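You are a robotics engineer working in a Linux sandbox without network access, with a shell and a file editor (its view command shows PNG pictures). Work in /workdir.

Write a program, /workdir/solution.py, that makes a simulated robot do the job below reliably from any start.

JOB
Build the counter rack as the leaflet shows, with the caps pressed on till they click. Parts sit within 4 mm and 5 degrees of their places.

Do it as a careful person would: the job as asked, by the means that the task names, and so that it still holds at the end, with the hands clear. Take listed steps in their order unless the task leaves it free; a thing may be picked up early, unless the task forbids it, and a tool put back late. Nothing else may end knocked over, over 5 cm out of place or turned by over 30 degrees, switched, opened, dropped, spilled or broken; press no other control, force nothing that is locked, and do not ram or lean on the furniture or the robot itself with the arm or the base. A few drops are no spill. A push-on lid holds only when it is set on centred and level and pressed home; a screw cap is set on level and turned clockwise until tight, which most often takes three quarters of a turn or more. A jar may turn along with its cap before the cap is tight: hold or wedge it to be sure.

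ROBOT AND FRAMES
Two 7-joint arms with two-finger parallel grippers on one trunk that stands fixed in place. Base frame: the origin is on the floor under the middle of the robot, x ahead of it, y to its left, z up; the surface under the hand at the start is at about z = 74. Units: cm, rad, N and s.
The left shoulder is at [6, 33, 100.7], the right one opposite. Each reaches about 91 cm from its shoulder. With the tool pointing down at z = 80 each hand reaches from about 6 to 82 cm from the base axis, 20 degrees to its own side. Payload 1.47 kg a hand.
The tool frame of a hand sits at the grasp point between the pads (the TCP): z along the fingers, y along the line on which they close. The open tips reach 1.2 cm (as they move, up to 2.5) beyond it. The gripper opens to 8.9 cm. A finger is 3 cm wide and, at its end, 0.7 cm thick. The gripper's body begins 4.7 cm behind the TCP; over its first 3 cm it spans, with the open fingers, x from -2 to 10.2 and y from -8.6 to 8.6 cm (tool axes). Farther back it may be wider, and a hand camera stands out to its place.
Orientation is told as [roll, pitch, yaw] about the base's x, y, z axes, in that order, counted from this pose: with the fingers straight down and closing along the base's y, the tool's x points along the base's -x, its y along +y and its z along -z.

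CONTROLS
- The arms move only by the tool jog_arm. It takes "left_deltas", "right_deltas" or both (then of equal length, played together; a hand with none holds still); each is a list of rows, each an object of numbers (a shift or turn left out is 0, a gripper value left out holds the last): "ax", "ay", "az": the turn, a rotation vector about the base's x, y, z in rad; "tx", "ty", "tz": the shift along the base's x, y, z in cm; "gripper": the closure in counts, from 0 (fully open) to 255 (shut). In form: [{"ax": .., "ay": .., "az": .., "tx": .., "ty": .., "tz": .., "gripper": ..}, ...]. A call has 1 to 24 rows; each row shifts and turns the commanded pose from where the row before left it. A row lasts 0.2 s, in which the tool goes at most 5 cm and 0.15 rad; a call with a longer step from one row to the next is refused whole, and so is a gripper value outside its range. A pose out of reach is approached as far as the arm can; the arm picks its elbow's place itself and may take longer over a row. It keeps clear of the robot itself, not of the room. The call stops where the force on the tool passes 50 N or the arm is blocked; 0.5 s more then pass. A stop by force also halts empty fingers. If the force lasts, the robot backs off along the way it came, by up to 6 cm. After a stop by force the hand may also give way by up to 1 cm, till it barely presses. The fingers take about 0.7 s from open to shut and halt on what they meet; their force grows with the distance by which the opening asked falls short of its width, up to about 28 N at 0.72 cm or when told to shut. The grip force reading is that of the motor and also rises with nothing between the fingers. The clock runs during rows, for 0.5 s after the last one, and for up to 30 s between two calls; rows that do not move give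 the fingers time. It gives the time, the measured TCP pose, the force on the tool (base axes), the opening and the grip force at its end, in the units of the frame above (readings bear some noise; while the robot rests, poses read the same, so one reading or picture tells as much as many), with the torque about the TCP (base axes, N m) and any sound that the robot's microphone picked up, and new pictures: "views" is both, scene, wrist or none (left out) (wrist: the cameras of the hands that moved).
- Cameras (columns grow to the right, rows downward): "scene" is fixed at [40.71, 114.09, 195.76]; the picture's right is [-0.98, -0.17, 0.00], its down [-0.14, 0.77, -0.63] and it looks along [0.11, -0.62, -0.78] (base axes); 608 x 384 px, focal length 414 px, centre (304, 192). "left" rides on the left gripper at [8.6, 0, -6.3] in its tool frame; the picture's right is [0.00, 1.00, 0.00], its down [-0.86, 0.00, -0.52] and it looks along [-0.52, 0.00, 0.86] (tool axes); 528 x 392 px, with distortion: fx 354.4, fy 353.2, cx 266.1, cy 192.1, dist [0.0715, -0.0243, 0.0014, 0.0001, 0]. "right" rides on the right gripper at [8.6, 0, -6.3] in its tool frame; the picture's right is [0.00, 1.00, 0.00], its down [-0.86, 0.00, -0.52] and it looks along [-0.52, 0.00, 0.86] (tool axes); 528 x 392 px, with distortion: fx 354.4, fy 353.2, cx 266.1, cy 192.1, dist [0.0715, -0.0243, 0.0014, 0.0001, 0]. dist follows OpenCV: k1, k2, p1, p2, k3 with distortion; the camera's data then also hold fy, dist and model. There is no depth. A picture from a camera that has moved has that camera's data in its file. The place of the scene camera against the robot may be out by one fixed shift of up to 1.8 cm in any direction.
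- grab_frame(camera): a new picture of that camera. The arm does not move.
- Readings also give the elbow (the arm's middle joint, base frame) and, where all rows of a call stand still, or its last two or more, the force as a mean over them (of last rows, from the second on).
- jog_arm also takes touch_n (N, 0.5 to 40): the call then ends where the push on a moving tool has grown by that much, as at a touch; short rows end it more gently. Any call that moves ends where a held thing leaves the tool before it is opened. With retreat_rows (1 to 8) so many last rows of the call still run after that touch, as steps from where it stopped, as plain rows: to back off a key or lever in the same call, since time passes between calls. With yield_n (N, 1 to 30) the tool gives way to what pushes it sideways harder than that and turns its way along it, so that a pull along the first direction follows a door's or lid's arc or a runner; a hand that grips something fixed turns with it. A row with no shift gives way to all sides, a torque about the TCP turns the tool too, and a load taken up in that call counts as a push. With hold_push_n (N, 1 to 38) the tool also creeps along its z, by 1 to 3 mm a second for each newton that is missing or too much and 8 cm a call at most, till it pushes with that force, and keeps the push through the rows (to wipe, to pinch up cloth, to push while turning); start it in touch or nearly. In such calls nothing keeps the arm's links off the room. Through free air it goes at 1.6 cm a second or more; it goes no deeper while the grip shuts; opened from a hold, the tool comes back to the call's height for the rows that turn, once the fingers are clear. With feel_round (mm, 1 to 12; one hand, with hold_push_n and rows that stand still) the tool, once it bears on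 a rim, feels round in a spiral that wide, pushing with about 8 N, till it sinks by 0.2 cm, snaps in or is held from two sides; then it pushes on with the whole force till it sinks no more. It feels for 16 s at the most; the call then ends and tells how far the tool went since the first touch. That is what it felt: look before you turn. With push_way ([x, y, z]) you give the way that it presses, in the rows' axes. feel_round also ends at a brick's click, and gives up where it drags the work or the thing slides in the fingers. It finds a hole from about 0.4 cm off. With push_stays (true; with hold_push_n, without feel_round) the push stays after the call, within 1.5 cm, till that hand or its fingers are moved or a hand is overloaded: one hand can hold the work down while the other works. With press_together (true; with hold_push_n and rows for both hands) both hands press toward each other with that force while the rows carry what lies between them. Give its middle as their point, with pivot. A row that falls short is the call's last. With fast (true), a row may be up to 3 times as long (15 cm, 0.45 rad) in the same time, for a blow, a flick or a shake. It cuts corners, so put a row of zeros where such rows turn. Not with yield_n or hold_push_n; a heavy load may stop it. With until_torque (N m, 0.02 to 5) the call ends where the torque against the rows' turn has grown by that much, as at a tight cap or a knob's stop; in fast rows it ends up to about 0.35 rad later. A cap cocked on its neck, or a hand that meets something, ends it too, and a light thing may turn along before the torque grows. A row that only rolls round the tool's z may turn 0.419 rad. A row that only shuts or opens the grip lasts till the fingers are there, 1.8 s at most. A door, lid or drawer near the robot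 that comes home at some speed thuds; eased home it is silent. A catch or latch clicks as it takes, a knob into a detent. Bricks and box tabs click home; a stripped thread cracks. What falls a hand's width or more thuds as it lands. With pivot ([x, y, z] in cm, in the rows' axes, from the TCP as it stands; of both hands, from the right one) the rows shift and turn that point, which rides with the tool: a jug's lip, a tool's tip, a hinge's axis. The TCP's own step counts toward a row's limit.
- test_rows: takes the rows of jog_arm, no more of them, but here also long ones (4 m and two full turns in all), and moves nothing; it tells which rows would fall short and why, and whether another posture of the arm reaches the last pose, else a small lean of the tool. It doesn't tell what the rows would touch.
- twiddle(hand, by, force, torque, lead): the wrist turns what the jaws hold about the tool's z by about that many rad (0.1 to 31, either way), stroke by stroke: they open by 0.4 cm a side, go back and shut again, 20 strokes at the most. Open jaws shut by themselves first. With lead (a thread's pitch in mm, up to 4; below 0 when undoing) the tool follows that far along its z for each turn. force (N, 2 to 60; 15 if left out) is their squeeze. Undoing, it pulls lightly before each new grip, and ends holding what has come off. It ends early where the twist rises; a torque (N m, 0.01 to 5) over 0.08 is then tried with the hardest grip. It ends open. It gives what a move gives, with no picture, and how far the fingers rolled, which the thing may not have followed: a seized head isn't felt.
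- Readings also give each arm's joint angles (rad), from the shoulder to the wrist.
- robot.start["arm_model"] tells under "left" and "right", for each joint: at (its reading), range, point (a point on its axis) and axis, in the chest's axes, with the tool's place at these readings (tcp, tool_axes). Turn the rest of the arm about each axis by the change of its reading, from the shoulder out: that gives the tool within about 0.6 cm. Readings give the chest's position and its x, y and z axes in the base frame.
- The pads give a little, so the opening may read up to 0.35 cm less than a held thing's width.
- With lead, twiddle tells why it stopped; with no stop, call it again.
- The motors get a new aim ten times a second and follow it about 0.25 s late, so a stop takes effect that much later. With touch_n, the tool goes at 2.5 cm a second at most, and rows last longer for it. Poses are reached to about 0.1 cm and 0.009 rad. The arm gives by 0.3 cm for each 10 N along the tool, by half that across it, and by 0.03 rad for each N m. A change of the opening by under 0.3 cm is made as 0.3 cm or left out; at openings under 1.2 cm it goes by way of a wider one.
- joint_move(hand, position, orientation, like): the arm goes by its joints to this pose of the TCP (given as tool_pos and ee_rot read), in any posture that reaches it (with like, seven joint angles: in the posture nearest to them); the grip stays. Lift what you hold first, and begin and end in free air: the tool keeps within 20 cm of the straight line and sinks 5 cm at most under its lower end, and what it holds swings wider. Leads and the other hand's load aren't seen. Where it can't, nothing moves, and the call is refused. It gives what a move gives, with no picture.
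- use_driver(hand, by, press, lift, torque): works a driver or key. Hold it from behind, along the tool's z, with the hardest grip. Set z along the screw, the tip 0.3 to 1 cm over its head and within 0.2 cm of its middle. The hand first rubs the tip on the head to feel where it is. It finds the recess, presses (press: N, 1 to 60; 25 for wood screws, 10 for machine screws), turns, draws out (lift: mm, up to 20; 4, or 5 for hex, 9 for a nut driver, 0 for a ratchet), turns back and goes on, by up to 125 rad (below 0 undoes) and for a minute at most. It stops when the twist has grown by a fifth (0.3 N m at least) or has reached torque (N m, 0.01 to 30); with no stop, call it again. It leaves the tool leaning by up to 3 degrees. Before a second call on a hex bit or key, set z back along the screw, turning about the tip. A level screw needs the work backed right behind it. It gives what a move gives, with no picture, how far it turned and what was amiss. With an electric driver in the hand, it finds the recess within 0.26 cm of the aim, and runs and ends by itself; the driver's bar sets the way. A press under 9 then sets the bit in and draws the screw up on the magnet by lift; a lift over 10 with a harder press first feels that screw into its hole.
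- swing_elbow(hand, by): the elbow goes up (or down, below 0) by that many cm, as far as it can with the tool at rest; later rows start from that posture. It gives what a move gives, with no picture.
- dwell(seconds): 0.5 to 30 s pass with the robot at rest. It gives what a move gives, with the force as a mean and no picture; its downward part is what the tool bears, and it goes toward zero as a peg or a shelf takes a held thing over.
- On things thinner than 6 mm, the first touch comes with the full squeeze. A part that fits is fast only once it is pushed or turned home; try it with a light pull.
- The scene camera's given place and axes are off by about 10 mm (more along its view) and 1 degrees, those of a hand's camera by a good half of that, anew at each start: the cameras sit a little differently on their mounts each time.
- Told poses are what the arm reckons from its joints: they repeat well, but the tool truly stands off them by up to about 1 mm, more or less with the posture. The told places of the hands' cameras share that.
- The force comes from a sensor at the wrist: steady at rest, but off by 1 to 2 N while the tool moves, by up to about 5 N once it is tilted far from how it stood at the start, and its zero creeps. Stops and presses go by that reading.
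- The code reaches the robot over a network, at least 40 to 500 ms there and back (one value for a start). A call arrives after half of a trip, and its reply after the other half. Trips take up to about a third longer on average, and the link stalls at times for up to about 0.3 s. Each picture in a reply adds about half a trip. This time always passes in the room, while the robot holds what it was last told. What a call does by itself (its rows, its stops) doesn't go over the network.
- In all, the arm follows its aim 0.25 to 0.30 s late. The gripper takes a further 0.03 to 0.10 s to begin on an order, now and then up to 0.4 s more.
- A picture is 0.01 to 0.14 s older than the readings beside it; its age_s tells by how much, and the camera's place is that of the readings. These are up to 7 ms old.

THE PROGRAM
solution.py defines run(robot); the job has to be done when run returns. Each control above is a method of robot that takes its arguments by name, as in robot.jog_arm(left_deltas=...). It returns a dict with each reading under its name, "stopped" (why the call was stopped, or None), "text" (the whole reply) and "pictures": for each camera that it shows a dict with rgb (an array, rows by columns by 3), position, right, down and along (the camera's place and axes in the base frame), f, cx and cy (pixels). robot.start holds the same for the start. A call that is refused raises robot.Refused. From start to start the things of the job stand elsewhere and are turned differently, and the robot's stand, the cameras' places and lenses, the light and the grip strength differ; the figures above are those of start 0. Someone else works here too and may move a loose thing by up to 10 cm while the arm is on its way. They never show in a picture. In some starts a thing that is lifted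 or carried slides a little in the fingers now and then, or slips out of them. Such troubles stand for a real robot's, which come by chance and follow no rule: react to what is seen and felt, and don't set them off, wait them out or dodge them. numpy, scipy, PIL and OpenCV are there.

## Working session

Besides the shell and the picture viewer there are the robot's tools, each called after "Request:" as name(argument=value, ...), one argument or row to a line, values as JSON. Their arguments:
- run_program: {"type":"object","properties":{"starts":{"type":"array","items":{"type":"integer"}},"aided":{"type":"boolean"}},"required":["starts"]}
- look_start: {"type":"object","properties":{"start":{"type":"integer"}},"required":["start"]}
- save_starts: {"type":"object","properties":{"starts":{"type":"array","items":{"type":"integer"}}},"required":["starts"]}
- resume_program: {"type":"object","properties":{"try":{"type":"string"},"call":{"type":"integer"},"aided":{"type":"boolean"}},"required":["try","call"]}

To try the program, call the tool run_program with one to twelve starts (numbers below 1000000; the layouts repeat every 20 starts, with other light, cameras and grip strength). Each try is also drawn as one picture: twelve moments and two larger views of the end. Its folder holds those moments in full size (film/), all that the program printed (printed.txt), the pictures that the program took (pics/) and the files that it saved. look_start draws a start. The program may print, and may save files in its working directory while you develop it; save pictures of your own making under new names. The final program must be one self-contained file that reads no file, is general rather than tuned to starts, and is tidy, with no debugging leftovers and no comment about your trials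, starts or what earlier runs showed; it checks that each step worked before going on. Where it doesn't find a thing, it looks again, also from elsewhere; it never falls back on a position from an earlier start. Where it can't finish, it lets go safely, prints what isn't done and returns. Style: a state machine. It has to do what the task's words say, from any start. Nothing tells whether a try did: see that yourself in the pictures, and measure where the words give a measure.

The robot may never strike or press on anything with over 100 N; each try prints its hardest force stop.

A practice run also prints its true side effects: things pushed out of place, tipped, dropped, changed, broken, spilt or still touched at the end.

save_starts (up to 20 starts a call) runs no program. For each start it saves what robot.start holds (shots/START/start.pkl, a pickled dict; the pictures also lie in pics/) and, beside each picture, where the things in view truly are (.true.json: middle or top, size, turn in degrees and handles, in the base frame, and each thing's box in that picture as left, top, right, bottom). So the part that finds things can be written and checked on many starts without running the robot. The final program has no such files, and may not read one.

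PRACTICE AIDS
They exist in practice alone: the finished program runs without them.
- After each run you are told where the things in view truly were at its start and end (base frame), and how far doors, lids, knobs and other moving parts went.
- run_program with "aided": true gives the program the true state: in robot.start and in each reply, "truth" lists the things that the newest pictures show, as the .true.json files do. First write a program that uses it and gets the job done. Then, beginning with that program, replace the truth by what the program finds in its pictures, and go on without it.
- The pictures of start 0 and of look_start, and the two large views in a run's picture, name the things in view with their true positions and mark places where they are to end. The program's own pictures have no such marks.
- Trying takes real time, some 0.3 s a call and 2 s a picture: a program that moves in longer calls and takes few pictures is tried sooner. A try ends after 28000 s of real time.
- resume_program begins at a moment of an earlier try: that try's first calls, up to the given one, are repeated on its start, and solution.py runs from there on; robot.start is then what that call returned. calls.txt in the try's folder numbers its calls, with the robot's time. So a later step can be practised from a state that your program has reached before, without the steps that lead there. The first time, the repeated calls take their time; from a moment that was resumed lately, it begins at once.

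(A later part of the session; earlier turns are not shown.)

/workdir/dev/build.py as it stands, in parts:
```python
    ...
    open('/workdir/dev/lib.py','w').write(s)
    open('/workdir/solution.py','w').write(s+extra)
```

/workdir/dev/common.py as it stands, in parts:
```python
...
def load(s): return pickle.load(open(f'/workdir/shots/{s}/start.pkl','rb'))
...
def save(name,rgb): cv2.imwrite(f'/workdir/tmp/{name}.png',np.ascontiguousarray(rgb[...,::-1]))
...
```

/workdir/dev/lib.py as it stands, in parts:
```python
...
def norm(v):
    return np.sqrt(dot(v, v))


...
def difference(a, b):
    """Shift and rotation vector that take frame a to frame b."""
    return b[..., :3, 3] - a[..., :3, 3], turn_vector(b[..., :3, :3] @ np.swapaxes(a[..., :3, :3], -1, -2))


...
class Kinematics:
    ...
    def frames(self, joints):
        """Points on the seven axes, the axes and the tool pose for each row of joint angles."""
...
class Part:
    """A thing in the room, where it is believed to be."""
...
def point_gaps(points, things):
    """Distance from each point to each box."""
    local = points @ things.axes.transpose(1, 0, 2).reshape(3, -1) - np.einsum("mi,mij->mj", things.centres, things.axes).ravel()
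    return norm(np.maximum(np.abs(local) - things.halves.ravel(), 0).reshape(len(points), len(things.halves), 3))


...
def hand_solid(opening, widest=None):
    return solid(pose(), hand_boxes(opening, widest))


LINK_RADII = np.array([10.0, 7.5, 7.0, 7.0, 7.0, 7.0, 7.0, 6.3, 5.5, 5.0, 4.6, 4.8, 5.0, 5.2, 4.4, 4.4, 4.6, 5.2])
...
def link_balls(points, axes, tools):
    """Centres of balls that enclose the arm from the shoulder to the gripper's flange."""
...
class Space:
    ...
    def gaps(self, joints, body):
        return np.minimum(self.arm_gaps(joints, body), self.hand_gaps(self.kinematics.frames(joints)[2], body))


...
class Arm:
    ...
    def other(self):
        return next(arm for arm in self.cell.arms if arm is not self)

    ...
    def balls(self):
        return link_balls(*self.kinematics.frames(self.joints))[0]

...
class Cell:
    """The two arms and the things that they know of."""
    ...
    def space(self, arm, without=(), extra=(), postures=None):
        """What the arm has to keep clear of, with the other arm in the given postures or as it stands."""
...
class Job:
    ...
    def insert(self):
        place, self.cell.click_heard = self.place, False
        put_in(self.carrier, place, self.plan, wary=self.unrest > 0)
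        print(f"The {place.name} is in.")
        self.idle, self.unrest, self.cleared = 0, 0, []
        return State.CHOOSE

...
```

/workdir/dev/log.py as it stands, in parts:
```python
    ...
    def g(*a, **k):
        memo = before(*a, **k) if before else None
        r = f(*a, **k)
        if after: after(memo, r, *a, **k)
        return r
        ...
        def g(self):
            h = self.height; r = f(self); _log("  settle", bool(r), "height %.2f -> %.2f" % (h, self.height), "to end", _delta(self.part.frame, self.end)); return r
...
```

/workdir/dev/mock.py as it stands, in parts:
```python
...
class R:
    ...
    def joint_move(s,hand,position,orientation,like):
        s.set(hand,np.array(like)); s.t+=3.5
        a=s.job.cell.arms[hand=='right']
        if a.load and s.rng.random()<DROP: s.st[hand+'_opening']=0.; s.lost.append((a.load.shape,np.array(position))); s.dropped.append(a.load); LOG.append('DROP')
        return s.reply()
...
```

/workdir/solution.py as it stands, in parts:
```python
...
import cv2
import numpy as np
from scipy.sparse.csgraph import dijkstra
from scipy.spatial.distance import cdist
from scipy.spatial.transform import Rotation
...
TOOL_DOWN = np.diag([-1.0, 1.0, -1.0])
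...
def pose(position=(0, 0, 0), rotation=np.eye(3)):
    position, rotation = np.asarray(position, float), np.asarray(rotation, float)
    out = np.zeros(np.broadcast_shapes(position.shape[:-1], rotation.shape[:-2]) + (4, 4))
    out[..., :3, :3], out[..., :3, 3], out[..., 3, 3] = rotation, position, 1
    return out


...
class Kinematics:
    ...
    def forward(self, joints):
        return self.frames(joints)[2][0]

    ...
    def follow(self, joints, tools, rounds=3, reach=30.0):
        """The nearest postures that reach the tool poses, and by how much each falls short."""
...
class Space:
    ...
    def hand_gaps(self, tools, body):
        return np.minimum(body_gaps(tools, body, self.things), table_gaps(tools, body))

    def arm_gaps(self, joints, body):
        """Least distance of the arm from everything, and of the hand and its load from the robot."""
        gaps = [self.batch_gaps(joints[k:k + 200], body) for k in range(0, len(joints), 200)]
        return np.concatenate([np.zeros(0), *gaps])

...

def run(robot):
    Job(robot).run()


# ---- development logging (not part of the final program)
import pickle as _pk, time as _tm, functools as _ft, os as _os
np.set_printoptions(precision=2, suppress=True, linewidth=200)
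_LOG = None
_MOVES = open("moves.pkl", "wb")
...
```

```bash
cd /workdir && cat > tmp/mv.py <<'E'
import sys,glob,pickle; sys.path.insert(0,'/workdir/dev')
from common import *; import lib as L; from lib import *
np.set_printoptions(precision=2,suppress=True,linewidth=220)
def moves(pat):
    out=[]
    for d in sorted(glob.glob(f'/workdir/runs/{pat}')):
        f=open(d+'/moves.pkl','rb'); s=int(d.split('start')[1])
        class R: start=load(s%20); Refused=Exception
        cell=Cell(R()); cell.unseen=[]
        while True:
            try: m=pickle.load(f)
            except EOFError: break
            m['cell']=cell; m['run']=d.split('/')[-1]; out.append(m)
    return out
def feats(m):
    cell=m['cell']; a=cell.arms[m['h']=='right']; a.joints=m['q0']; a.other.joints=m['other']; a.opening,a.other.opening=m['opening']
    Q=np.linspace(m['q0'],m['like'],25); T=a.kinematics.frames(Q)[2]; P=T[:,:3,3]
    d=P[-1]-P[0]; t=np.clip((P-P[0])@d/(d@d+1e-9),0,1)
    cell.parts=[]; sp=cell.space(a); g=sp.gaps(Q,hand_solid(a.opening))
    return dict(dq=np.abs(m['like']-m['q0']).max(),dist=norm(d),ang=norm(difference(T[0],T[-1])[1]),astray=norm(P-P[0]-t[:,None]*d).max(),sink=min(P[0,2],P[-1,2])-P[:,2].min(),gap=g.min(),g0=g[0],g1=g[-1])
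if __name__=='__main__':
    M=moves(sys.argv[1]); print(len(M),sum(m['q1'] is None for m in M))
    print(M[5]['text'][:900])
    for m in M:
        f=feats(m)
        if m['q1'] is None or np.abs(m['q1']-m['like']).max()>.08: print(m['run'],m['n'],m['h'],'REF' if m['q1'] is None else m['q1']-m['like'],{k:round(float(v),2) for k,v in f.items()},m['like']-m['q0'])
E
export OMP_NUM_THREADS=1 OPENBLAS_NUM_THREADS=1; python3 tmp/mv.py '015*'
```

```text
409 0
t: 17.1
left_tool_pos: [38.09, 42.5, 123.23]
left_ee_rot: [0.255, 0.082, -0.377]
left_contact_force: [0.2, 0.3, -0.4]
left_torque: [-0.02, 0.02, -0.01]
left_opening: 1.52
left_finger_force: 0.0
left_joint angles: [-0.6, -0.44, 0.333, 1.702, -0.112, 1.761, 2.438]
left_elbow: [0.4, 27.09, 129.31]
right_tool_pos: [39.18, -24.6, 105.48]
right_ee_rot: [0.0, 0.0, 0.0]
right_contact_force: [0.3, -0.5, 0.3]
right_torque: [0.08, 0.05, 0.0]
right_opening: 8.87
right_finger_force: 0.0
right_joint angles: [1.302, -0.717, -0.752, 2.206, -0.468, 1.511, -2.423]
right_elbow: [5.11, -49.79, 125.29]
chest position: [0.0, 0.0, 100.72]
chest axes: [[1.0, 0.0, 0.0], [0.0, 1.0, -0.0001], [0.0, 0.0001, 1.0]]
015_start3 4 left [-0.09  0.    0.08 -0.    0.03  0.   -0.02] {'dq': 2.38, 'dist': 19.42, 'ang': 2.6, 'astray': 1.89, 'sink': 0.0, 'gap': 4.0, 'g0': 4.0, 'g1': 4.0} [-0.23  0.1   0.13  0.35  0.06 -1.04  2.38]
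015_start3 17 right [-0.09  0.01  0.08 -0.    0.03  0.   -0.02] {'dq': 2.38, 'dist': 19.45, 'ang': 2.61, 'astray': 1.95, 'sink': 0.0, 'gap': 4.0, 'g0': 4.0, 'g1': 4.0} [-0.22  0.13  0.03  0.35  0.02 -1.04  2.38]
015_start3 21 right [-0.09  0.01  0.08 -0.01  0.01  0.01 -0.01] {'dq': 1.26, 'dist': 23.18, 'ang': 1.24, 'astray': 1.79, 'sink': 0.0, 'gap': 4.0, 'g0': 4.0, 'g1': 4.0} [ 0.16  0.66 -0.1  -0.26 -0.54 -0.43  1.26]
015_start3 35 left [ 0.08 -0.02 -0.1   0.    0.02 -0.02 -0.01] {'dq': 0.53, 'dist': 11.67, 'ang': 0.16, 'astray': 0.59, 'sink': 0.0, 'gap': 4.0, 'g0': 4.0, 'g1': 4.0} [-0.12  0.48  0.27 -0.17 -0.53  0.3   0.38]
015_start3 45 right [-0.01 -0.    0.03  0.02 -0.08 -0.    0.08] {'dq': 1.16, 'dist': 10.18, 'ang': 0.85, 'astray': 1.64, 'sink': 0.0, 'gap': 4.0, 'g0': 4.0, 'g1': 4.0} [-0.16 -0.2   0.44 -0.35  0.05 -1.16  0.64]
015_start3 47 right [-0.09 -0.    0.09  0.   -0.03 -0.    0.03] {'dq': 1.22, 'dist': 30.48, 'ang': 0.67, 'astray': 3.15, 'sink': 0.0, 'gap': 3.01, 'g0': 4.0, 'g1': 4.0} [ 0.07 -0.18 -0.21 -0.18 -1.22  0.46  0.75]
015_start3 52 right [-0.11 -0.02  0.14  0.   -0.04 -0.03  0.01] {'dq': 2.01, 'dist': 17.11, 'ang': 1.76, 'astray': 1.63, 'sink': 0.0, 'gap': 3.79, 'g0': 4.0, 'g1': 3.98} [ 0.47 -0.22 -0.26  0.73  0.7  -0.56 -2.01]
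015_start3 54 left [-0.19 -0.    0.2   0.01 -0.01 -0.    0.01] {'dq': 0.9, 'dist': 22.68, 'ang': 1.09, 'astray': 2.06, 'sink': 0.0, 'gap': 4.0, 'g0': 4.0, 'g1': 4.0} [ 0.31 -0.2  -0.12  0.29  0.52 -0.9   0.35]
015_start3 55 left [-0.09  0.    0.09 -0.   -0.   -0.01 -0.  ] {'dq': 0.72, 'dist': 36.82, 'ang': 1.04, 'astray': 4.3, 'sink': 0.0, 'gap': 4.0, 'g0': 4.0, 'g1': 4.0} [ 0.72  0.1   0.15  0.56 -0.22 -0.01  0.19]
015_start3 56 right [-0.11 -0.01  0.11  0.   -0.   -0.01  0.  ] {'dq': 0.77, 'dist': 18.09, 'ang': 1.1, 'astray': 2.94, 'sink': 0.0, 'gap': 4.0, 'g0': 4.0, 'g1': 4.0} [ 0.45 -0.08 -0.16  0.53  0.77 -0.51  0.36]
015_start3 101 left [ 0.11 -0.01 -0.12 -0.    0.01 -0.01 -0.01] {'dq': 2.36, 'dist': 9.15, 'ang': 1.63, 'astray': 4.24, 'sink': 2.06, 'gap': 4.0, 'g0': 4.0, 'g1': 4.0} [-0.77 -0.06  1.08 -0.02 -1.4  -0.18  2.36]
015_start3 119 right [ 0.1   0.01 -0.1   0.   -0.01 -0.01  0.  ] {'dq': 0.99, 'dist': 27.55, 'ang': 0.24, 'astray': 3.54, 'sink': 0.0, 'gap': 4.0, 'g0': 4.0, 'g1': 4.0} [-0.53 -0.99 -0.14  0.53 -0.01  0.78  0.  ]
015_start3 138 right [ 0.06  0.01 -0.04  0.02  0.11  0.03 -0.11] {'dq': 0.52, 'dist': 21.99, 'ang': 0.74, 'astray': 1.43, 'sink': 0.0, 'gap': 3.55, 'g0': 4.0, 'g1': 3.55} [-0.52  0.03  0.12 -0.19  0.12  0.1   0.28]
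015_start3 141 right [ 0.1  -0.   -0.1   0.    0.01 -0.   -0.01] {'dq': 2.26, 'dist': 24.76, 'ang': 0.92, 'astray': 6.53, 'sink': 0.0, 'gap': 3.41, 'g0': 3.63, 'g1': 4.0} [-0.22  0.52 -0.16 -0.49  1.21  0.99 -2.26]
015_start3 150 left [ 0.21 -0.   -0.21  0.   -0.01 -0.01  0.01] {'dq': 0.93, 'dist': 15.85, 'ang': 0.52, 'astray': 1.93, 'sink': 0.0, 'gap': 4.0, 'g0': 4.0, 'g1': 4.0} [-0.5  -0.19  0.39 -0.38  0.55  0.93 -0.23]
015_start3 151 left [ 0.13 -0.   -0.14 -0.    0.01  0.01 -0.  ] {'dq': 0.52, 'dist': 5.71, 'ang': 0.51, 'astray': 1.33, 'sink': 0.0, 'gap': 4.0, 'g0': 4.0, 'g1': 4.0} [-0.19  0.07  0.09 -0.14  0.35  0.52 -0.15]
015_start3 165 left [ 0.   -0.   -0.02 -0.   -0.08  0.    0.07] {'dq': 1.93, 'dist': 17.83, 'ang': 1.72, 'astray': 1.05, 'sink': 0.03, 'gap': 4.0, 'g0': 4.0, 'g1': 4.0} [ 0.05  0.43  0.13 -0.05  0.32 -0.6  -1.93]
015_start3 169 left [-0.12 -0.01  0.12 -0.    0.01  0.01 -0.01] {'dq': 0.96, 'dist': 22.26, 'ang': 0.85, 'astray': 3.66, 'sink': 0.0, 'gap': 3.4, 'g0': 3.4, 'g1': 4.0} [-0.02 -0.35 -0.22  0.1   0.71  0.96 -0.29]
015_start3 176 right [-0.09 -0.    0.1   0.    0.01  0.   -0.01] {'dq': 0.84, 'dist': 16.84, 'ang': 0.18, 'astray': 1.55, 'sink': 0.0, 'gap': 3.26, 'g0': 4.0, 'g1': 3.26} [ 0.37 -0.06  0.15  0.02  0.84  0.15 -0.44]
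015_start3 177 right [-0.1   0.01  0.11 -0.    0.01 -0.01 -0.02] {'dq': 0.86, 'dist': 8.75, 'ang': 0.23, 'astray': 1.05, 'sink': 0.0, 'gap': 3.02, 'g0': 3.45, 'g1': 4.0} [ 0.35  0.14 -0.02  0.05  0.86 -0.14 -0.56]
015_start3 221 left [-0.14 -0.    0.14  0.    0.   -0.   -0.  ] {'dq': 0.29, 'dist': 13.77, 'ang': 0.27, 'astray': 0.6, 'sink': 0.0, 'gap': 3.48, 'g0': 3.48, 'g1': 4.0} [ 0.08  0.26 -0.25  0.05 -0.02 -0.01 -0.29]
015_start3 225 right [ 0.23 -0.01 -0.23  0.    0.02 -0.01 -0.02] {'dq': 0.86, 'dist': 11.97, 'ang': 1.24, 'astray': 0.45, 'sink': 0.0, 'gap': 2.51, 'g0': 4.0, 'g1': 2.51} [-0.13  0.27  0.29 -0.05 -0.27 -0.02 -0.86]
015_start4 8 left [-0.09  0.01  0.08 -0.01  0.01  0.01 -0.  ] {'dq': 1.26, 'dist': 23.1, 'ang': 1.24, 'astray': 1.78, 'sink': 0.0, 'gap': 4.0, 'g0': 4.0, 'g1': 4.0} [ 0.15  0.65 -0.1  -0.25 -0.54 -0.43  1.26]
015_start4 30 left [ 0.64  1.09 -1.07  0.   -0.5   0.01  1.38] {'dq': 1.54, 'dist': 24.04, 'ang': 1.04, 'astray': 6.7, 'sink': 1.17, 'gap': 3.63, 'g0': 4.0, 'g1': 3.63} [ 0.32 -0.01  0.16  0.68  0.45 -1.54  0.23]
015_start4 39 left [-0.07 -0.03  0.08 -0.01 -0.06  0.02  0.04] {'dq': 1.46, 'dist': 4.63, 'ang': 2.21, 'astray': 0.67, 'sink': 0.0, 'gap': 4.0, 'g0': 4.0, 'g1': 4.0} [ 0.14  0.29 -0.15 -0.06 -0.61 -0.13 -1.46]
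015_start4 43 right [-0.03 -0.03  0.09  0.01 -0.06 -0.04  0.02] {'dq': 1.59, 'dist': 25.13, 'ang': 2.39, 'astray': 4.71, 'sink': 0.0, 'gap': 4.0, 'g0': 4.0, 'g1': 4.0} [ 0.    0.52 -0.04 -1.59 -0.43  0.48 -1.25]
015_start4 44 left [-0.14  0.01  0.14  0.01  0.08 -0.01 -0.07] {'dq': 1.26, 'dist': 18.11, 'ang': 2.02, 'astray': 4.53, 'sink': 2.36, 'gap': 4.0, 'g0': 4.0, 'g1': 4.0} [ 0.02  0.58 -0.5  -0.3   0.66 -0.81  1.26]
015_start4 51 right [-0.1  -0.03  0.13  0.01 -0.04 -0.01  0.02] {'dq': 1.25, 'dist': 23.66, 'ang': 0.62, 'astray': 2.99, 'sink': 0.0, 'gap': 4.0, 'g0': 4.0, 'g1': 4.0} [ 0.28 -0.15 -0.49 -0.61 -0.16  1.25 -0.36]
015_start4 62 right [-0.09  0.    0.09 -0.    0.01  0.   -0.01] {'dq': 2.06, 'dist': 4.71, 'ang': 2.2, 'astray': 0.2, 'sink': 0.0, 'gap': 4.0, 'g0': 4.0, 'g1': 4.0} [ 0.25  0.21 -0.21 -0.21 -0.11  0.26 -2.06]
015_start4 73 right [-0.07 -0.02  0.08 -0.   -0.03  0.02  0.02] {'dq': 1.47, 'dist': 10.47, 'ang': 1.0, 'astray': 3.26, 'sink': 0.03, 'gap': 4.0, 'g0': 4.0, 'g1': 4.0} [ 0.92 -0.26 -0.47  0.37 -1.47 -0.46  1.25]
015_start4 79 right [-0.02 -0.04  0.03  0.   -0.09 -0.01  0.06] {'dq': 0.79, 'dist': 15.31, 'ang': 0.97, 'astray': 1.82, 'sink': 0.29, 'gap': 4.0, 'g0': 4.0, 'g1': 4.0} [ 0.42  0.37 -0.03  0.12 -0.12 -0.79 -0.29]
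015_start4 81 right [ 0.01  0.   -0.   -0.01  0.1  -0.   -0.09] {'dq': 1.31, 'dist': 5.87, 'ang': 1.28, 'astray': 0.2, 'sink': 0.0, 'gap': 4.0, 'g0': 4.0, 'g1': 4.0} [-0.07  0.15  0.13  0.05  0.09 -0.28  1.31]
015_start4 96 left [ 0.09 -0.01 -0.1   0.01  0.02 -0.   -0.02] {'dq': 1.56, 'dist': 14.02, 'ang': 1.72, 'astray': 0.69, 'sink': 0.0, 'gap': 4.0, 'g0': 4.0, 'g1': 4.0} [-0.02 -0.13 -0.07 -0.25  0.13  0.32  1.56]
015_start4 108 right [-0.09 -0.01  0.11  0.   -0.03 -0.01  0.02] {'dq': 2.02, 'dist': 6.86, 'ang': 2.1, 'astray': 0.12, 'sink': 0.0, 'gap': 4.0, 'g0': 4.0, 'g1': 4.0} [ 0.06 -0.13  0.02  0.02 -0.01  0.1  -2.02]
015_start4 120 right [-0.08  0.01  0.08  0.    0.01 -0.   -0.  ] {'dq': 0.86, 'dist': 18.93, 'ang': 1.36, 'astray': 3.98, 'sink': 0.0, 'gap': 4.0, 'g0': 4.0, 'g1': 4.0} [ 0.46 -0.24 -0.38 -0.01  0.86  0.86  0.31]
015_start4 125 left [ 0.1   0.01 -0.1  -0.   -0.02  0.01  0.01] {'dq': 1.6, 'dist': 5.5, 'ang': 1.39, 'astray': 5.29, 'sink': 2.97, 'gap': 4.0, 'g0': 4.0, 'g1': 4.0} [-0.68  0.04  0.8  -0.62 -0.47  1.6  -0.37]
015_start4 140 left [ 0.12  0.03 -0.11 -0.   -0.03  0.01  0.02] {'dq': 0.85, 'dist': 11.22, 'ang': 0.57, 'astray': 6.03, 'sink': 0.0, 'gap': 4.0, 'g0': 4.0, 'g1': 4.0} [-0.85 -0.63  0.69  0.81 -0.17 -0.45  0.63]
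015_start4 146 right [ 0.02 -0.    0.   -0.    0.1   0.   -0.08] {'dq': 1.2, 'dist': 25.63, 'ang': 0.78, 'astray': 3.83, 'sink': 0.0, 'gap': 3.41, 'g0': 4.0, 'g1': 3.41} [ 0.13 -0.41  0.05  0.19 -0.9  -0.77  1.2 ]
015_start4 154 right [ 0.08 -0.   -0.08  0.    0.   -0.   -0.  ] {'dq': 1.5, 'dist': 12.23, 'ang': 1.07, 'astray': 0.37, 'sink': 0.0, 'gap': 4.0, 'g0': 4.0, 'g1': 4.0} [-0.24 -0.16 -0.    0.31  0.27 -0.1  -1.5 ]
015_start4 165 right [-0.04 -0.04  0.1  -0.   -0.07 -0.02  0.03] {'dq': 1.18, 'dist': 25.09, 'ang': 1.32, 'astray': 7.98, 'sink': 0.0, 'gap': 4.0, 'g0': 4.0, 'g1': 4.0} [-0.03  1.18  0.31 -0.93 -0.16  0.48  0.24]
015_start4 169 right [-0.06 -0.03  0.11 -0.   -0.05 -0.    0.03] {'dq': 1.66, 'dist': 11.2, 'ang': 1.8, 'astray': 0.48, 'sink': 0.0, 'gap': 4.0, 'g0': 4.0, 'g1': 4.0} [ 0.24 -0.19 -0.05 -0.03 -0.4   0.08 -1.66]
015_start4 178 right [ 0.08 -0.   -0.08  0.   -0.    0.   -0.  ] {'dq': 1.08, 'dist': 5.72, 'ang': 1.47, 'astray': 2.33, 'sink': 0.0, 'gap': 3.87, 'g0': 4.0, 'g1': 3.87} [-0.43  0.15 -0.18  0.08 -1.08 -0.36 -0.89]
015_start4 181 right [-0.09  0.01  0.08  0.    0.02 -0.02 -0.01] {'dq': 1.06, 'dist': 10.01, 'ang': 1.0, 'astray': 1.11, 'sink': 0.0, 'gap': 4.0, 'g0': 4.0, 'g1': 4.0} [-0.04 -0.1   0.26 -0.32 -0.15  0.94  1.06]
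```

```bash
cd /workdir && cat > tmp/mv2.py <<'E'
from mv import *
M=moves('015*'); SH={x.name:x for x in (L.PLINTH,L.UPRIGHT,L.BEAM,L.DECK,L.CAP,L.HOLDER,L.LEAFLET)}
m=[m for m in M if m['run']=='015_start4' and m['n']==30][0]
print(m['q0'],m['like'],m['q1'],m['other'],m['t1']-m['t0'],m['cpu'],sep='\n'); f=feats(m); cell=m['cell']; a=cell.arms[0]; K=a.kinematics
print(K.low,K.high)
cell.parts=[Part(SH[n],fr) for n,fr in m['parts']]; sp=cell.space(a)
for tgt in (m['like'],m['q1']):
    Q=np.linspace(m['q0'],tgt,12); T=K.frames(Q)[2]; print(sp.gaps(Q,hand_solid(1.5))); print(T[:,:3,3].T)
D=[]
for m in M:
    if m['q1'] is None: continue
    mm=dict(m,like=m['q1']); f=feats(mm); D.append((m['t1']-m['t0']-m['cpu'],f['dq'],f['dist'],f['ang'],m['cpu'],m['n'],int(m['run'][-1])))
D=np.array(D); import matplotlib; matplotlib.use('Agg'); import matplotlib.pyplot as P
fig,ax=P.subplots(1,2,figsize=(11,5)); ax[0].scatter(D[:,1],D[:,0],c=D[:,2],s=8); ax[1].scatter(D[:,2],D[:,0],c=D[:,1],s=8); P.savefig('/workdir/tmp/a.png',dpi=80)
E
cd tmp && python3 mv2.py
```

```text
[ 1.27  0.25 -0.77  1.97 -0.2   0.38 -0.17]
[ 1.59  0.24 -0.61  2.64  0.25 -1.16  0.06]
[ 2.23  1.32 -1.69  2.65 -0.24 -1.15  1.44]
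[ 0.43 -0.58 -0.79  1.71  0.11  1.75 -2.43]
3.0999999999999943
0.03137604299999808
[-3.05 -2.02 -3.05 -0.05 -3.05 -1.66 -3.05] [3.05 2.06 3.05 3.16 3.05 3.11 3.05]
[4.   4.   4.   4.   4.   4.   4.   4.   4.   4.   4.   3.63]
[[ 61.81  60.38  58.76  56.97  55.07  53.09  51.04  48.94  46.8   44.62  42.39  40.1 ]
 [  1.96  -1.08  -3.71  -5.9   -7.65  -8.93  -9.77 -10.18 -10.18  -9.79  -9.06  -8.01]
 [100.93 100.32  99.94  99.77  99.78  99.97 100.29 100.75 101.32 102.01 102.79 103.67]]
[ 4.    4.    4.    4.    2.09  0.48 -0.63 -0.66 -0.05 -2.07 -3.77 -6.09]
[[ 61.81  61.52  60.96  60.21  59.27  58.11  56.63  54.71  52.21  49.    44.97  40.08]
 [  1.96   1.06   0.49   0.12  -0.21  -0.65  -1.32  -2.26  -3.5   -4.96  -6.51  -7.97]
 [100.93  97.08  94.11  92.09  91.05  90.97  91.76  93.32  95.47  98.05 100.84 103.62]]Traceback (most recent call last):
  File "/workdir/tmp/mv2.py", line 13, in <module>
    D=np.array(D); import matplotlib; matplotlib.use('Agg'); import matplotlib.pyplot as P
                   ^^^^^^^^^^^^^^^^^
ModuleNotFoundError: No module named 'matplotlib'
```

```bash
cd /workdir/tmp && python3 - <<'E'
from mv import *
M=moves('015*')
D=[]
for m in M:
    if m['q1'] is None: continue
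    mm=dict(m,like=m['q1']); f=feats(mm); K=m['cell'].arms[m['h']=='right'].kinematics
    Q=np.linspace(m['q0'],m['q1'],40); P=K.frames(Q)[2][:,:3,3]; length=norm(np.diff(P,axis=0)).sum()
    D.append((m['t1']-m['t0']-m['cpu'],f['dq'],f['dist'],f['ang'],m['cpu'],m['n'],int(m['run'][-1]),length,norm(np.diff(P,axis=0)).max()*39,*np.abs(m['q1']-m['q0'])))
D=np.array(D); np.save('D.npy',D)
im=np.full((500,1000,3),255,np.uint8)
for d in D:
    c=(255,0,0) if d[6]==3 else (0,0,255)
    cv2.circle(im,(int(d[1]*170)+10,490-int(d[0]*80)),2,c,-1); cv2.circle(im,(int(d[8]*6)+510,490-int(d[0]*80)),2,c,-1)
for k in range(7): cv2.line(im,(0,490-80*k),(1000,490-80*k),(200,200,200))
for k in range(3): cv2.line(im,(10+170*k,0),(10+170*k,500),(200,200,200))
save('a',im)
E
```

```text
(no output)
```

View /workdir/tmp/a.png

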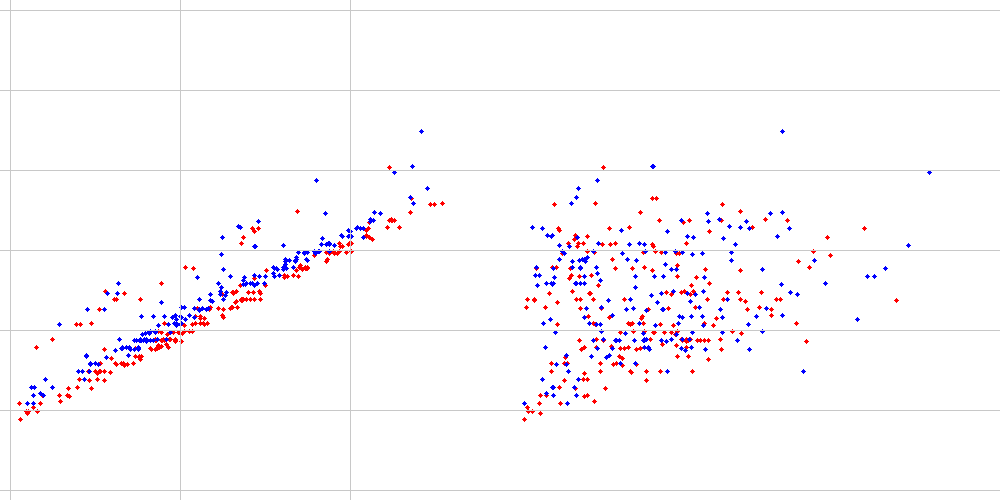

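```bash
cd /workdir/tmp && python3 - <<'E'
from mv import *
M=moves('015*')
A=np.array([m['like'] for m in M]); 
print(np.percentile(A,[0,2,10,50,90,98,100],axis=0))
for m in M:
    q=m['like']
    if q[3]>2.5 or q[5]<-0.9:
        K=m['cell'].arms[m['h']=='right'].kinematics; p=K.frames(q)[0][0]
        print(m['run'][-1],m['n'],m['h'][0],q,'err %.2f'%np.abs(m['q1']-q).max(),'stretch %.2f'%(norm(p[4]-p[0])-K.upper-K.fore))
E
```

```text
[[-1.6  -0.83 -2.17  0.72 -2.9  -1.19 -2.68]
 [-0.9  -0.68 -1.59  0.93 -2.51 -1.03 -2.56]
 [-0.43 -0.42 -0.91  1.24 -1.08 -0.54 -2.31]
 [ 0.34  0.26  0.05  1.88  0.23  0.96 -0.31]
 [ 1.21  0.75  0.95  2.5   1.23  1.58  2.19]
 [ 1.75  1.02  1.43  2.67  1.96  1.83  2.56]
 [ 2.38  1.38  1.67  2.94  2.47  2.32  2.79]]
3 39 r [ 0.94  0.5  -1.12  2.59  1.92  1.63  2.19] err 0.05 stretch -34.74
3 40 r [ 1.1   0.58 -1.14  2.61  2.1   1.88  0.13] err 0.06 stretch -35.27
3 41 r [ 1.07  0.62 -1.12  2.62  2.24  1.97 -1.23] err 0.02 stretch -35.64
3 42 r [ 1.1   0.72 -1.15  2.64  2.42  2.1  -2.56] err 0.05 stretch -36.15
3 55 l [ 1.5   0.13 -0.04  2.6   1.73 -0.79  2.56] err 0.09 stretch -35.03
3 84 l [ 0.09  0.5   0.41  1.65  0.9  -0.93 -2.16] err 0.04 stretch -12.10
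3 86 l [ 0.52  0.41  0.56  2.34  1.09 -1.04 -0.56] err 0.02 stretch -27.89
3 87 l [ 0.74  0.45  0.51  2.42  1.48 -1.19  0.81] err 0.01 stretch -29.98
3 121 l [ 0.14 -0.25  0.27  2.6  -1.04 -0.66 -0.56] err 0.02 stretch -35.11
3 137 r [ 0.37 -0.5   0.48  2.94 -1.21 -0.37  2.02] err 0.02 stretch -44.91
3 138 r [-0.13 -0.48  0.58  2.75 -1.1  -0.26  2.31] err 0.11 stretch -39.33
3 149 l [ 0.02  0.18  0.46  2.55 -0.27 -0.79 -1.31] err 0.07 stretch -33.73
3 159 r [ 0.1  -0.75  0.23  2.9   0.23  0.66  0.61] err 0.00 stretch -43.90
3 161 r [ 1.07 -0.54 -1.32  2.57  1.08  1.42 -0.49] err 0.02 stretch -34.17
3 164 l [-0.2  -0.57  0.65  2.54 -0.52  0.44  2.19] err 0.03 stretch -33.47
3 169 l [-0.17 -0.05  0.72  2.55  0.86  0.19 -1.98] err 0.12 stretch -33.68
3 170 l [-0.27 -0.42  0.32  2.71  1.94  1.34 -2.31] err 0.04 stretch -38.27
3 178 r [ 0.68  0.15 -0.28  2.62 -0.39 -1.07  0.19] err 0.07 stretch -35.74
3 187 r [ 0.08  0.12  0.64  2.64 -2.69  1.12  1.52] err 0.05 stretch -36.12
3 188 r [ 0.1   0.17  0.8   2.6  -2.81  1.01  1.44] err 0.02 stretch -35.20
3 201 r [-0.01  0.78  0.44  2.47 -0.37 -1.06 -1.45] err 0.03 stretch -31.52
3 203 r [ 1.13  0.76 -0.23  2.19  0.88 -0.99 -1.44] err 0.01 stretch -23.99
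4 30 l [ 1.59  0.24 -0.61  2.64  0.25 -1.16  0.06] err 1.38 stretch -36.33
4 41 l [ 1.58 -0.69 -0.4   2.52 -1.19  0.88  0.31] err 0.01 stretch -32.91
4 42 r [ 0.34  0.33 -0.89  2.59  1.5   1.58  2.06] err 0.05 stretch -34.87
4 47 r [ 0.66  0.37 -0.09  2.64  0.64 -0.93 -0.06] err 0.01 stretch -36.14
4 57 l [ 0.05 -0.21  1.26  2.53 -1.08  0.62 -1.06] err 0.04 stretch -33.12
4 58 r [ 1.46 -0.43 -0.94  2.65  1.42  0.21 -2.06] err 0.04 stretch -36.50
4 105 l [-0.11 -0.32  0.43  2.55  1.94  0.9  -0.81] err 0.00 stretch -33.69
4 114 l [ 0.65 -0.56  0.03  2.53  1.13  0.57 -2.56] err 0.01 stretch -33.09
4 124 l [ 0.94 -0.17  0.05  2.6   0.   -0.48 -1.31] err 0.01 stretch -34.98
4 146 r [ 0.64 -0.27 -0.23  2.51  0.01 -0.19  1.19] err 0.10 stretch -32.51
4 148 l [-0.12  0.37  0.97  2.51  0.31 -0.67 -1.83] err 0.06 stretch -32.46
4 159 r [ 0.56 -0.74 -0.23  2.58 -0.01  1.06  0.18] err 0.02 stretch -34.41
4 160 r [ 1.09 -0.78 -0.18  2.66 -0.59  1.24 -1.56] err 0.00 stretch -36.72
4 167 l [-0.8   0.3   1.29  2.57 -1.01 -0.87  0.14] err 0.02 stretch -34.31
4 168 l [-0.91  0.31  1.29  2.72 -0.87 -1.12  0.06] err 0.01 stretch -38.51
4 170 r [ 0.86 -0.58 -0.7   2.57  1.49  0.25 -0.69] err 0.02 stretch -34.17
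4 176 r [ 1.1  -0.39 -0.69  2.67  0.92 -0.25  0.18] err 0.02 stretch -37.17
4 177 r [ 1.36 -0.21 -0.69  2.78  0.35 -0.78  1.06] err 0.04 stretch -40.26
4 178 r [ 0.89 -0.06 -0.83  2.87 -0.74 -1.14  0.19] err 0.08 stretch -42.85
4 180 r [ 0.94 -0.17 -0.65  2.56 -0.84 -0.2   1.19] err 0.07 stretch -34.02
4 195 r [-0.51  0.26  0.98  2.63 -2.4   1.1   1.29] err 0.04 stretch -36.00
4 196 r [-0.49  0.27  1.11  2.61 -2.51  1.02  1.31] err 0.04 stretch -35.40
4 201 r [-0.44  0.57  0.56  1.5  -2.49 -1.15  2.43] err 0.07 stretch -9.53
4 202 r [-0.15 -0.34  0.43  1.88 -2.42 -0.93  1.31] err 0.05 stretch -16.93
4 207 r [-0.17 -0.25 -0.23  2.23 -2.29 -0.94  2.56] err 0.04 stretch -25.04
4 208 r [ 0.6  -0.24 -0.54  2.07 -2.35 -1.11  0.56] err 0.05 stretch -21.12
4 212 r [ 0.83 -0.3  -0.21  2.7  -2.51  0.25  2.56] err 0.04 stretch -38.01
```

```bash
cd /workdir/tmp && python3 - <<'E'
from mv import *
M=moves('015*'); SH={x.name:x for x in (L.PLINTH,L.UPRIGHT,L.BEAM,L.DECK,L.CAP,L.HOLDER,L.LEAFLET)}
i=[k for k,m in enumerate(M) if m['run']=='015_start4' and m['n']==30][0]
m=M[i]; f=feats(m); cell=m['cell']; a=cell.arms[0]; K=a.kinematics
cell.parts=[Part(SH[n],fr) for n,fr in m['parts']]; sp=cell.space(a)
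for q in (m['q0'],m['like'],m['q1']):
    B=link_balls(*K.frames(q))[0]; print(B[[4,5,9,12,13,16]].round(0).tolist())
    print(' things',(point_gaps(B,sp.things).min(1)-LINK_RADII).round(1)); print(' other',((cdist(B,sp.balls)-sp.radii).min(1)-LINK_RADII).round(1))
print(a.other.balls.round(0).tolist())
for m in M[i-1:i+4]: print(m['n'],m['h'],m['q0'],m['like'],m['q1'])
E
grep -n "" /workdir/runs/015_start4/log.txt | sed -n '22,36p' | cut -c1-200
```

```text
[[15.0, 27.0, 129.0], [11.0, 20.0, 128.0], [30.0, 13.0, 123.0], [39.0, 4.0, 114.0], [42.0, 9.0, 116.0], [46.0, 5.0, 122.0]]
 things [15.8 17.1 16.6 15.8 21.1 14.4 20.3 26.4 26.5 23.1 20.2 17.3 15.5 16.4 20.8 22.1 24.  19. ]
 other [-4.5  6.6 14.4 21.7 28.  27.6 30.5 34.1 34.8 35.4 36.2 35.9 36.1 39.7 45.3 44.7 44.  43.1]
[[12.0, 24.0, 129.0], [5.0, 20.0, 128.0], [17.0, 10.0, 111.0], [17.0, 4.0, 98.0], [22.0, 9.0, 98.0], [21.0, 10.0, 106.0]]
 things [15.8 16.7 15.8 14.5 17.3  9.4 14.4 17.9 20.2 19.7 18.9 17.6 15.5  9.3 11.1 12.  13.8 10.1]
 other [-4.5  6.7 14.4 21.7 28.  27.6 27.4 26.2 23.8 22.1 21.8 21.2 20.6 18.3 28.3 25.  21.2 20.5]
[[-7.0, 9.0, 112.0], [-7.0, 6.0, 105.0], [14.0, 9.0, 105.0], [26.0, 14.0, 98.0], [27.0, 14.0, 105.0], [21.0, 10.0, 106.0]]
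 things [15.8  9.8  3.2 -3.8 -4.9 -5.4 -0.7  7.5 13.2 18.1 14.4  9.3  4.5  7.  11.1 12.  13.8  9.2]
 other [-4.5  2.5  8.8 15.3 22.9 20.3 21.8 22.  20.7 18.9 17.4 16.6 17.5 20.7 28.3 24.9 21.2 21.6]
[[6.0, -33.0, 101.0], [2.0, -35.0, 108.0], [-2.0, -37.0, 114.0], [-6.0, -38.0, 120.0], [-3.0, -38.0, 129.0], [-5.0, -45.0, 126.0], [-3.0, -44.0, 131.0], [1.0, -47.0, 137.0], [6.0, -49.0, 138.0], [10.0, -53.0, 138.0], [14.0, -57.0, 138.0], [18.0, -61.0, 139.0], [22.0, -62.0, 140.0], [23.0, -56.0, 143.0], [32.0, -56.0, 138.0], [31.0, -58.0, 142.0], [30.0, -59.0, 146.0], [27.0, -57.0, 143.0]]
29 left [ 0.42 -0.57 -0.79  1.71  0.11  1.75 -2.43] [ 1.31  0.25 -0.82  1.97 -0.17  0.37 -0.19] [ 1.27  0.25 -0.77  1.97 -0.2   0.38 -0.17]
30 left [ 1.27  0.25 -0.77  1.97 -0.2   0.38 -0.17] [ 1.59  0.24 -0.61  2.64  0.25 -1.16  0.06] [ 2.23  1.32 -1.69  2.65 -0.24 -1.15  1.44]
31 left [ 2.23  1.32 -1.69  2.65 -0.24 -1.15  1.44] [ 1.94  0.53 -1.45  2.39  0.67 -0.47  2.11] [ 1.92  0.5  -1.42  2.39  0.71 -0.49  2.05]
32 left [ 1.92  0.5  -1.42  2.39  0.71 -0.49  2.05] [ 1.79  0.13 -1.34  2.27  1.13 -0.12  2.45] [ 1.8   0.14 -1.35  2.26  1.15 -0.11  2.44]
33 left [ 1.8   0.14 -1.35  2.26  1.15 -0.11  2.44] [ 1.65 -0.27 -1.22  2.14  1.58  0.22  2.79] [ 1.58 -0.23 -1.18  2.14  1.62  0.26  2.78]
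22:[31 74s]     move L  -> [ 60.56  13.08 107.5 ] F [2.7 1.7 0.6] op 1.52  
23:[32 75s]     move L  -> [ 61.84  15.92 101.93] F [2.5 1.3 0.5] op 1.52  
24:[33 77s]     move L  -> [ 61.55  11.47 109.18] F [2.4 2.3 0.1] op 1.52  
25:[34 78s]     move L  -> [ 42.48  -2.25 102.28] F [ 2.2  2.8 -0.4] op 1.52  
26:[35 82s]     move R  -> [ 47.91 -31.65 113.83] F [0.  0.1 0.1] op 1.48  
27:[36 84s]     move R  -> [ 50.28 -16.12  98.11] F [0.1 0.1 0. ] op 1.48  
28:[37 87s]     move L  -> [ 47.36   1.49 105.75] F [ 1.3  1.4 -0.1] op 1.52  
29:[38 90s]     move L  -> [53.56  3.38 99.6 ] F [1.  0.3 0.4] op 1.52  
30:[39 92s]     move L  -> [57.48  1.73 97.68] F [1.6 0.5 0.6] op 1.52  
31:[40 94s]     move R  -> [ 57.06 -13.21 101.36] F [ 0.6 -0.5  0. ] op 1.48  
32:[41 97s]     move L  -> [ 33.06  -0.99 109.38] F [2.1 1.4 0.4] op 1.52  
33:[42 99s]     move R  -> [ 43.33 -29.68  85.26] F [ 0.7 -0.4  0.5] op 1.48  
34:[43 102s]     move R  -> [ 63.05 -27.38 100.8 ] F [ 0.8 -0.1 -0.2] op 1.48  
35:[43 102s]     OTHER POSTURE [ 1.57 -0.69 -0.39  2.52 -1.18  0.87  0.3 ] [ 1.59 -0.11 -0.89  2.23 -0.53  0.06  1.56] [ 1.46 -0.1  -0.75  2.23 -0.45  0.06  1.49]
36:[44 104s]     move L  -> [ 49.88  -7.72 108.4 ] F [2.2 1.6 0.5] op 1.52  
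```

View /workdir/runs/015_start4/film.png

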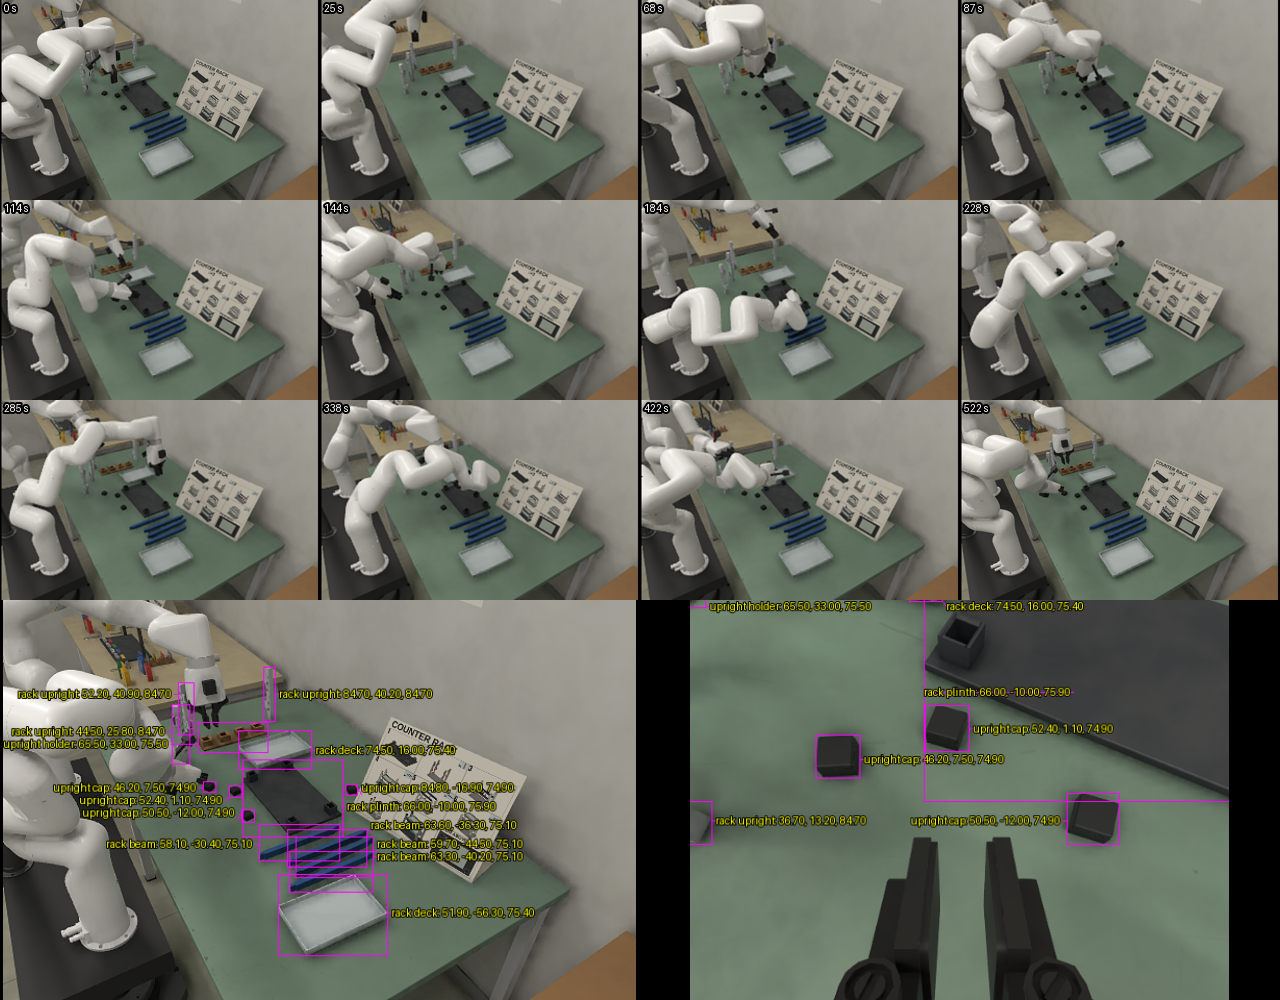

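```bash
cd /workdir/tmp && python3 - <<'E'
from mv import *
M=moves('015_start4'); m=[m for m in M if m['n']==30][0]; K=m['cell'].arms[0].kinematics
def arg(q):
    T=K.forward(q); return dict(hand='left',position=T[:3,3].tolist(),orientation=Rotation.from_matrix(T[:3,:3]@TOOL_DOWN).as_euler('xyz').tolist(),like=q.tolist())
q0,q1=m['q0'],m['like']
seq=[q0+s*(q1-q0) for s in (.25,.5,.65,.8,.9,1,1.1,1,.5,0,.9,0,1)]
open('/workdir/solution.py','w').write('import numpy as np\nnp.set_printoptions(precision=2,suppress=True)\nSEQ='+repr([arg(q) for q in seq])+'''
def run(robot):
    t=robot.start["t"]
    for a in SEQ:
        try: r=robot.joint_move(**a)
        except robot.Refused as e: print("REF",e); continue
        print(np.array(a["like"]),np.array(r["left_joint angles"])-a["like"],round(r["t"]-t,1),np.array(r["left_tool_pos"])-a["position"]); t=r["t"]
''')
E
```

```text
(no output)
```

Request:
resume_program(
  try="015_start4",
  call=29,
)

```text
start 4: the program ran to its end; ended at 91 s after 13 calls; force stops 0; side effects: none; picture: runs/016_start4/film.png
truly, at the start (base frame, cm): rack upright middle [84.7, 40.2, 84.7], turned 102.0 degrees; rack beam middle [58.1, -30.4, 75.1], turned -1.0 degrees; rack upright middle [36.7, 13.2, 84.7], turned -73.0 degrees; rack beam middle [63.6, -36.3, 75.1], turned -1.0 degrees; rack upright middle [52.2, 40.9, 84.7], turned -82.0 degrees; rack beam middle [63.3, -40.2, 75.1], turned 2.0 degrees; rack upright middle [44.5, 25.8, 84.7], turned -139.0 degrees; rack beam middle [59.7, -44.5, 75.1], turned -1.0 degrees; rack deck middle [74.5, 16.0, 75.4], turned 2.0 degrees; rack deck middle [51.9, -56.3, 75.4], turned 178.0 degrees; upright cap middle [46.2, 7.5, 74.9], turned 121.0 degrees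; upright cap middle [84.8, -16.9, 74.9], turned 170.0 degrees; upright cap middle [52.4, 1.1, 74.9], turned -80.0 degrees; upright cap middle [50.5, -12.0, 74.9], turned -171.0 degrees; rack plinth middle [66.0, -10.0, 75.9], turned -90.0 degrees
truly, at the end (base frame, cm): rack upright middle [84.7, 40.2, 84.7], turned 102.0 degrees; rack beam middle [58.1, -30.4, 75.1], turned -1.0 degrees; rack upright middle [36.7, 13.2, 84.7], turned -73.0 degrees; rack beam middle [63.6, -36.3, 75.1], turned -1.0 degrees; rack upright middle [52.2, 40.9, 84.7], turned -82.0 degrees; rack beam middle [63.3, -40.2, 75.1], turned 2.0 degrees; rack upright middle [44.5, 25.8, 84.7], turned -139.0 degrees; rack beam middle [59.7, -44.5, 75.1], turned -1.0 degrees; rack deck middle [74.5, 16.0, 75.4], turned 2.0 degrees; rack deck middle [51.9, -56.3, 75.4], turned 178.0 degrees; upright cap middle [46.2, 7.5, 74.9], turned 121.0 degrees; upright cap middle [84.8, -16.9, 74.9], turned 170.0 degrees; upright cap middle [52.4, 1.1, 74.9], turned -80.0 degrees; upright cap middle [50.5, -12.0, 74.9], turned -171.0 degrees; rack plinth middle [66.0, -10.0, 75.9], turned -90.0 degrees
[ 1.35  0.24 -0.73  2.14 -0.09 -0.01 -0.11] [-0.03 -0.01  0.02 -0.01 -0.08  0.01  0.06] 1.4 [-0.   -0.05  0.02]
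[ 1.43  0.24 -0.69  2.31  0.03 -0.39 -0.05] [-0.02 -0.01  0.03 -0.    0.03  0.01 -0.03] 1.4 [-0.   -0.02  0.01]
[ 1.48  0.24 -0.67  2.41  0.1  -0.62 -0.02] [-0.04 -0.01  0.05  0.    0.01  0.   -0.02] 1.4 [-0.04  0.01 -0.07]
[ 1.53  0.24 -0.65  2.51  0.16 -0.85  0.02] [-0.05 -0.01  0.06 -0.    0.02 -0.   -0.02] 1.2 [-0. -0. -0.]
[ 1.56  0.24 -0.63  2.58  0.21 -1.01  0.04] [-0.06 -0.01  0.07 -0.    0.01 -0.   -0.02] 1.4 [-0.02 -0.03  0.03]
[ 1.59  0.24 -0.61  2.64  0.25 -1.16  0.06] [-0.07 -0.01  0.08 -0.    0.01 -0.01 -0.02] 1.1 [ 0.01  0.03 -0.04]
[ 1.63  0.23 -0.6   2.71  0.3  -1.32  0.09] [-0.09 -0.01  0.09  0.    0.   -0.01 -0.02] 1.2 [-0.    0.03 -0.06]
[ 1.59  0.24 -0.61  2.64  0.25 -1.16  0.06] [-0.09 -0.01  0.09 -0.    0.   -0.01 -0.02] 1.2 [ 0.04  0.03 -0.  ]
[ 1.43  0.24 -0.69  2.31  0.03 -0.39 -0.05] [-0.07 -0.01  0.09 -0.    0.08 -0.   -0.09] 2.0 [ 0.01  0.01 -0.01]
[ 1.27  0.25 -0.77  1.97 -0.2   0.38 -0.17] [-0.03 -0.01  0.03  0.   -0.02 -0.01  0.02] 1.9 [0.03 0.03 0.05]
[ 1.56  0.24 -0.63  2.58  0.21 -1.01  0.04] [ 0.45  0.16 -0.52  0.01 -0.12  0.04  0.27] 2.5 [-0.04 -0.05  0.03]
[ 1.27  0.25 -0.77  1.97 -0.2   0.38 -0.17] [-0.01 -0.    0.01  0.   -0.01  0.    0.01] 2.5 [ 0.01 -0.02  0.  ]
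[ 1.59  0.24 -0.61  2.64  0.25 -1.16  0.06] [ 0.64  1.09 -1.08  0.01 -0.5   0.02  1.37] 3.0 [-0.05  0.06  0.03]
```

```bash
cd /workdir/tmp && python3 - <<'E'
from mv import *
M=moves('015_start4'); m=[m for m in M if m['n']==30][0]; K=m['cell'].arms[0].kinematics
SH={x.name:x for x in (L.PLINTH,L.UPRIGHT,L.BEAM,L.DECK,L.CAP,L.HOLDER,L.LEAFLET)}
f=feats(m); cell=m['cell']; cell.parts=[Part(SH[n],fr) for n,fr in m['parts']]; a=cell.arms[0]
L.FAR=30.; sp=cell.space(a); Q=np.linspace(m['q0'],m['like'],12); print('hand',sp.hand_gaps(K.frames(Q)[2],hand_solid(1.5)),'\narm',sp.arm_gaps(Q,hand_solid(1.5)))
L.FAR=4.
def arg(q):
    T=K.forward(q); return dict(hand='left',position=T[:3,3].tolist(),orientation=Rotation.from_matrix(T[:3,:3]@TOOL_DOWN).as_euler('xyz').tolist(),like=q.tolist())
q=np.array([0.682, -0.295, -0.253, 2.066, -0.075, 1.361, -2.686]); seq=[(m['q0']+q)/2+np.array([0,-.3,0,0,0,0,0]),q]
def go(p):
    global q
    for s in np.linspace(0.2,1,5):
        T=K.forward(q); q=K.follow(q,pose(T[:3,3]+s*(np.array(p)-T[:3,3]),TOOL_DOWN)[None],8)[0][0]
    seq.append(q)
go((41,41,112)); x=41
for z in (106,102,100,99,97,93):
    go((x,41,z)); x=105-x; go((x,41,z)); print(z,sp.gaps(np.linspace(seq[-2],seq[-1],20),hand_solid(1.5)).min())
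open('/workdir/solution.py','w').write('import numpy as np\nnp.set_printoptions(precision=2,suppress=True)\nSEQ='+repr([arg(q) for q in seq])+'''
def run(robot):
    t=robot.start["t"]
    for a in SEQ:
        try: r=robot.joint_move(**a)
        except robot.Refused as e: print("REF",e); continue
        print(np.array(a["position"]),np.array(r["left_joint angles"])-a["like"],round(r["t"]-t,1),r["stopped"],r["text"].split("chest axes")[1][60:]); t=r["t"]
''')
E
```

```text
hand [15.88 16.18 15.97 15.26 14.12 12.84 11.93 11.51  9.88  8.3   6.89  6.69] 
arm [7.18 7.16 7.07 6.93 6.72 6.45 5.87 5.45 5.28 4.78 4.23 3.63]
106 4.0
102 4.0
100 3.5940566044396904
99 1.8570418323653861
97 0.5560290822094274
93 -0.8169461806840447
```

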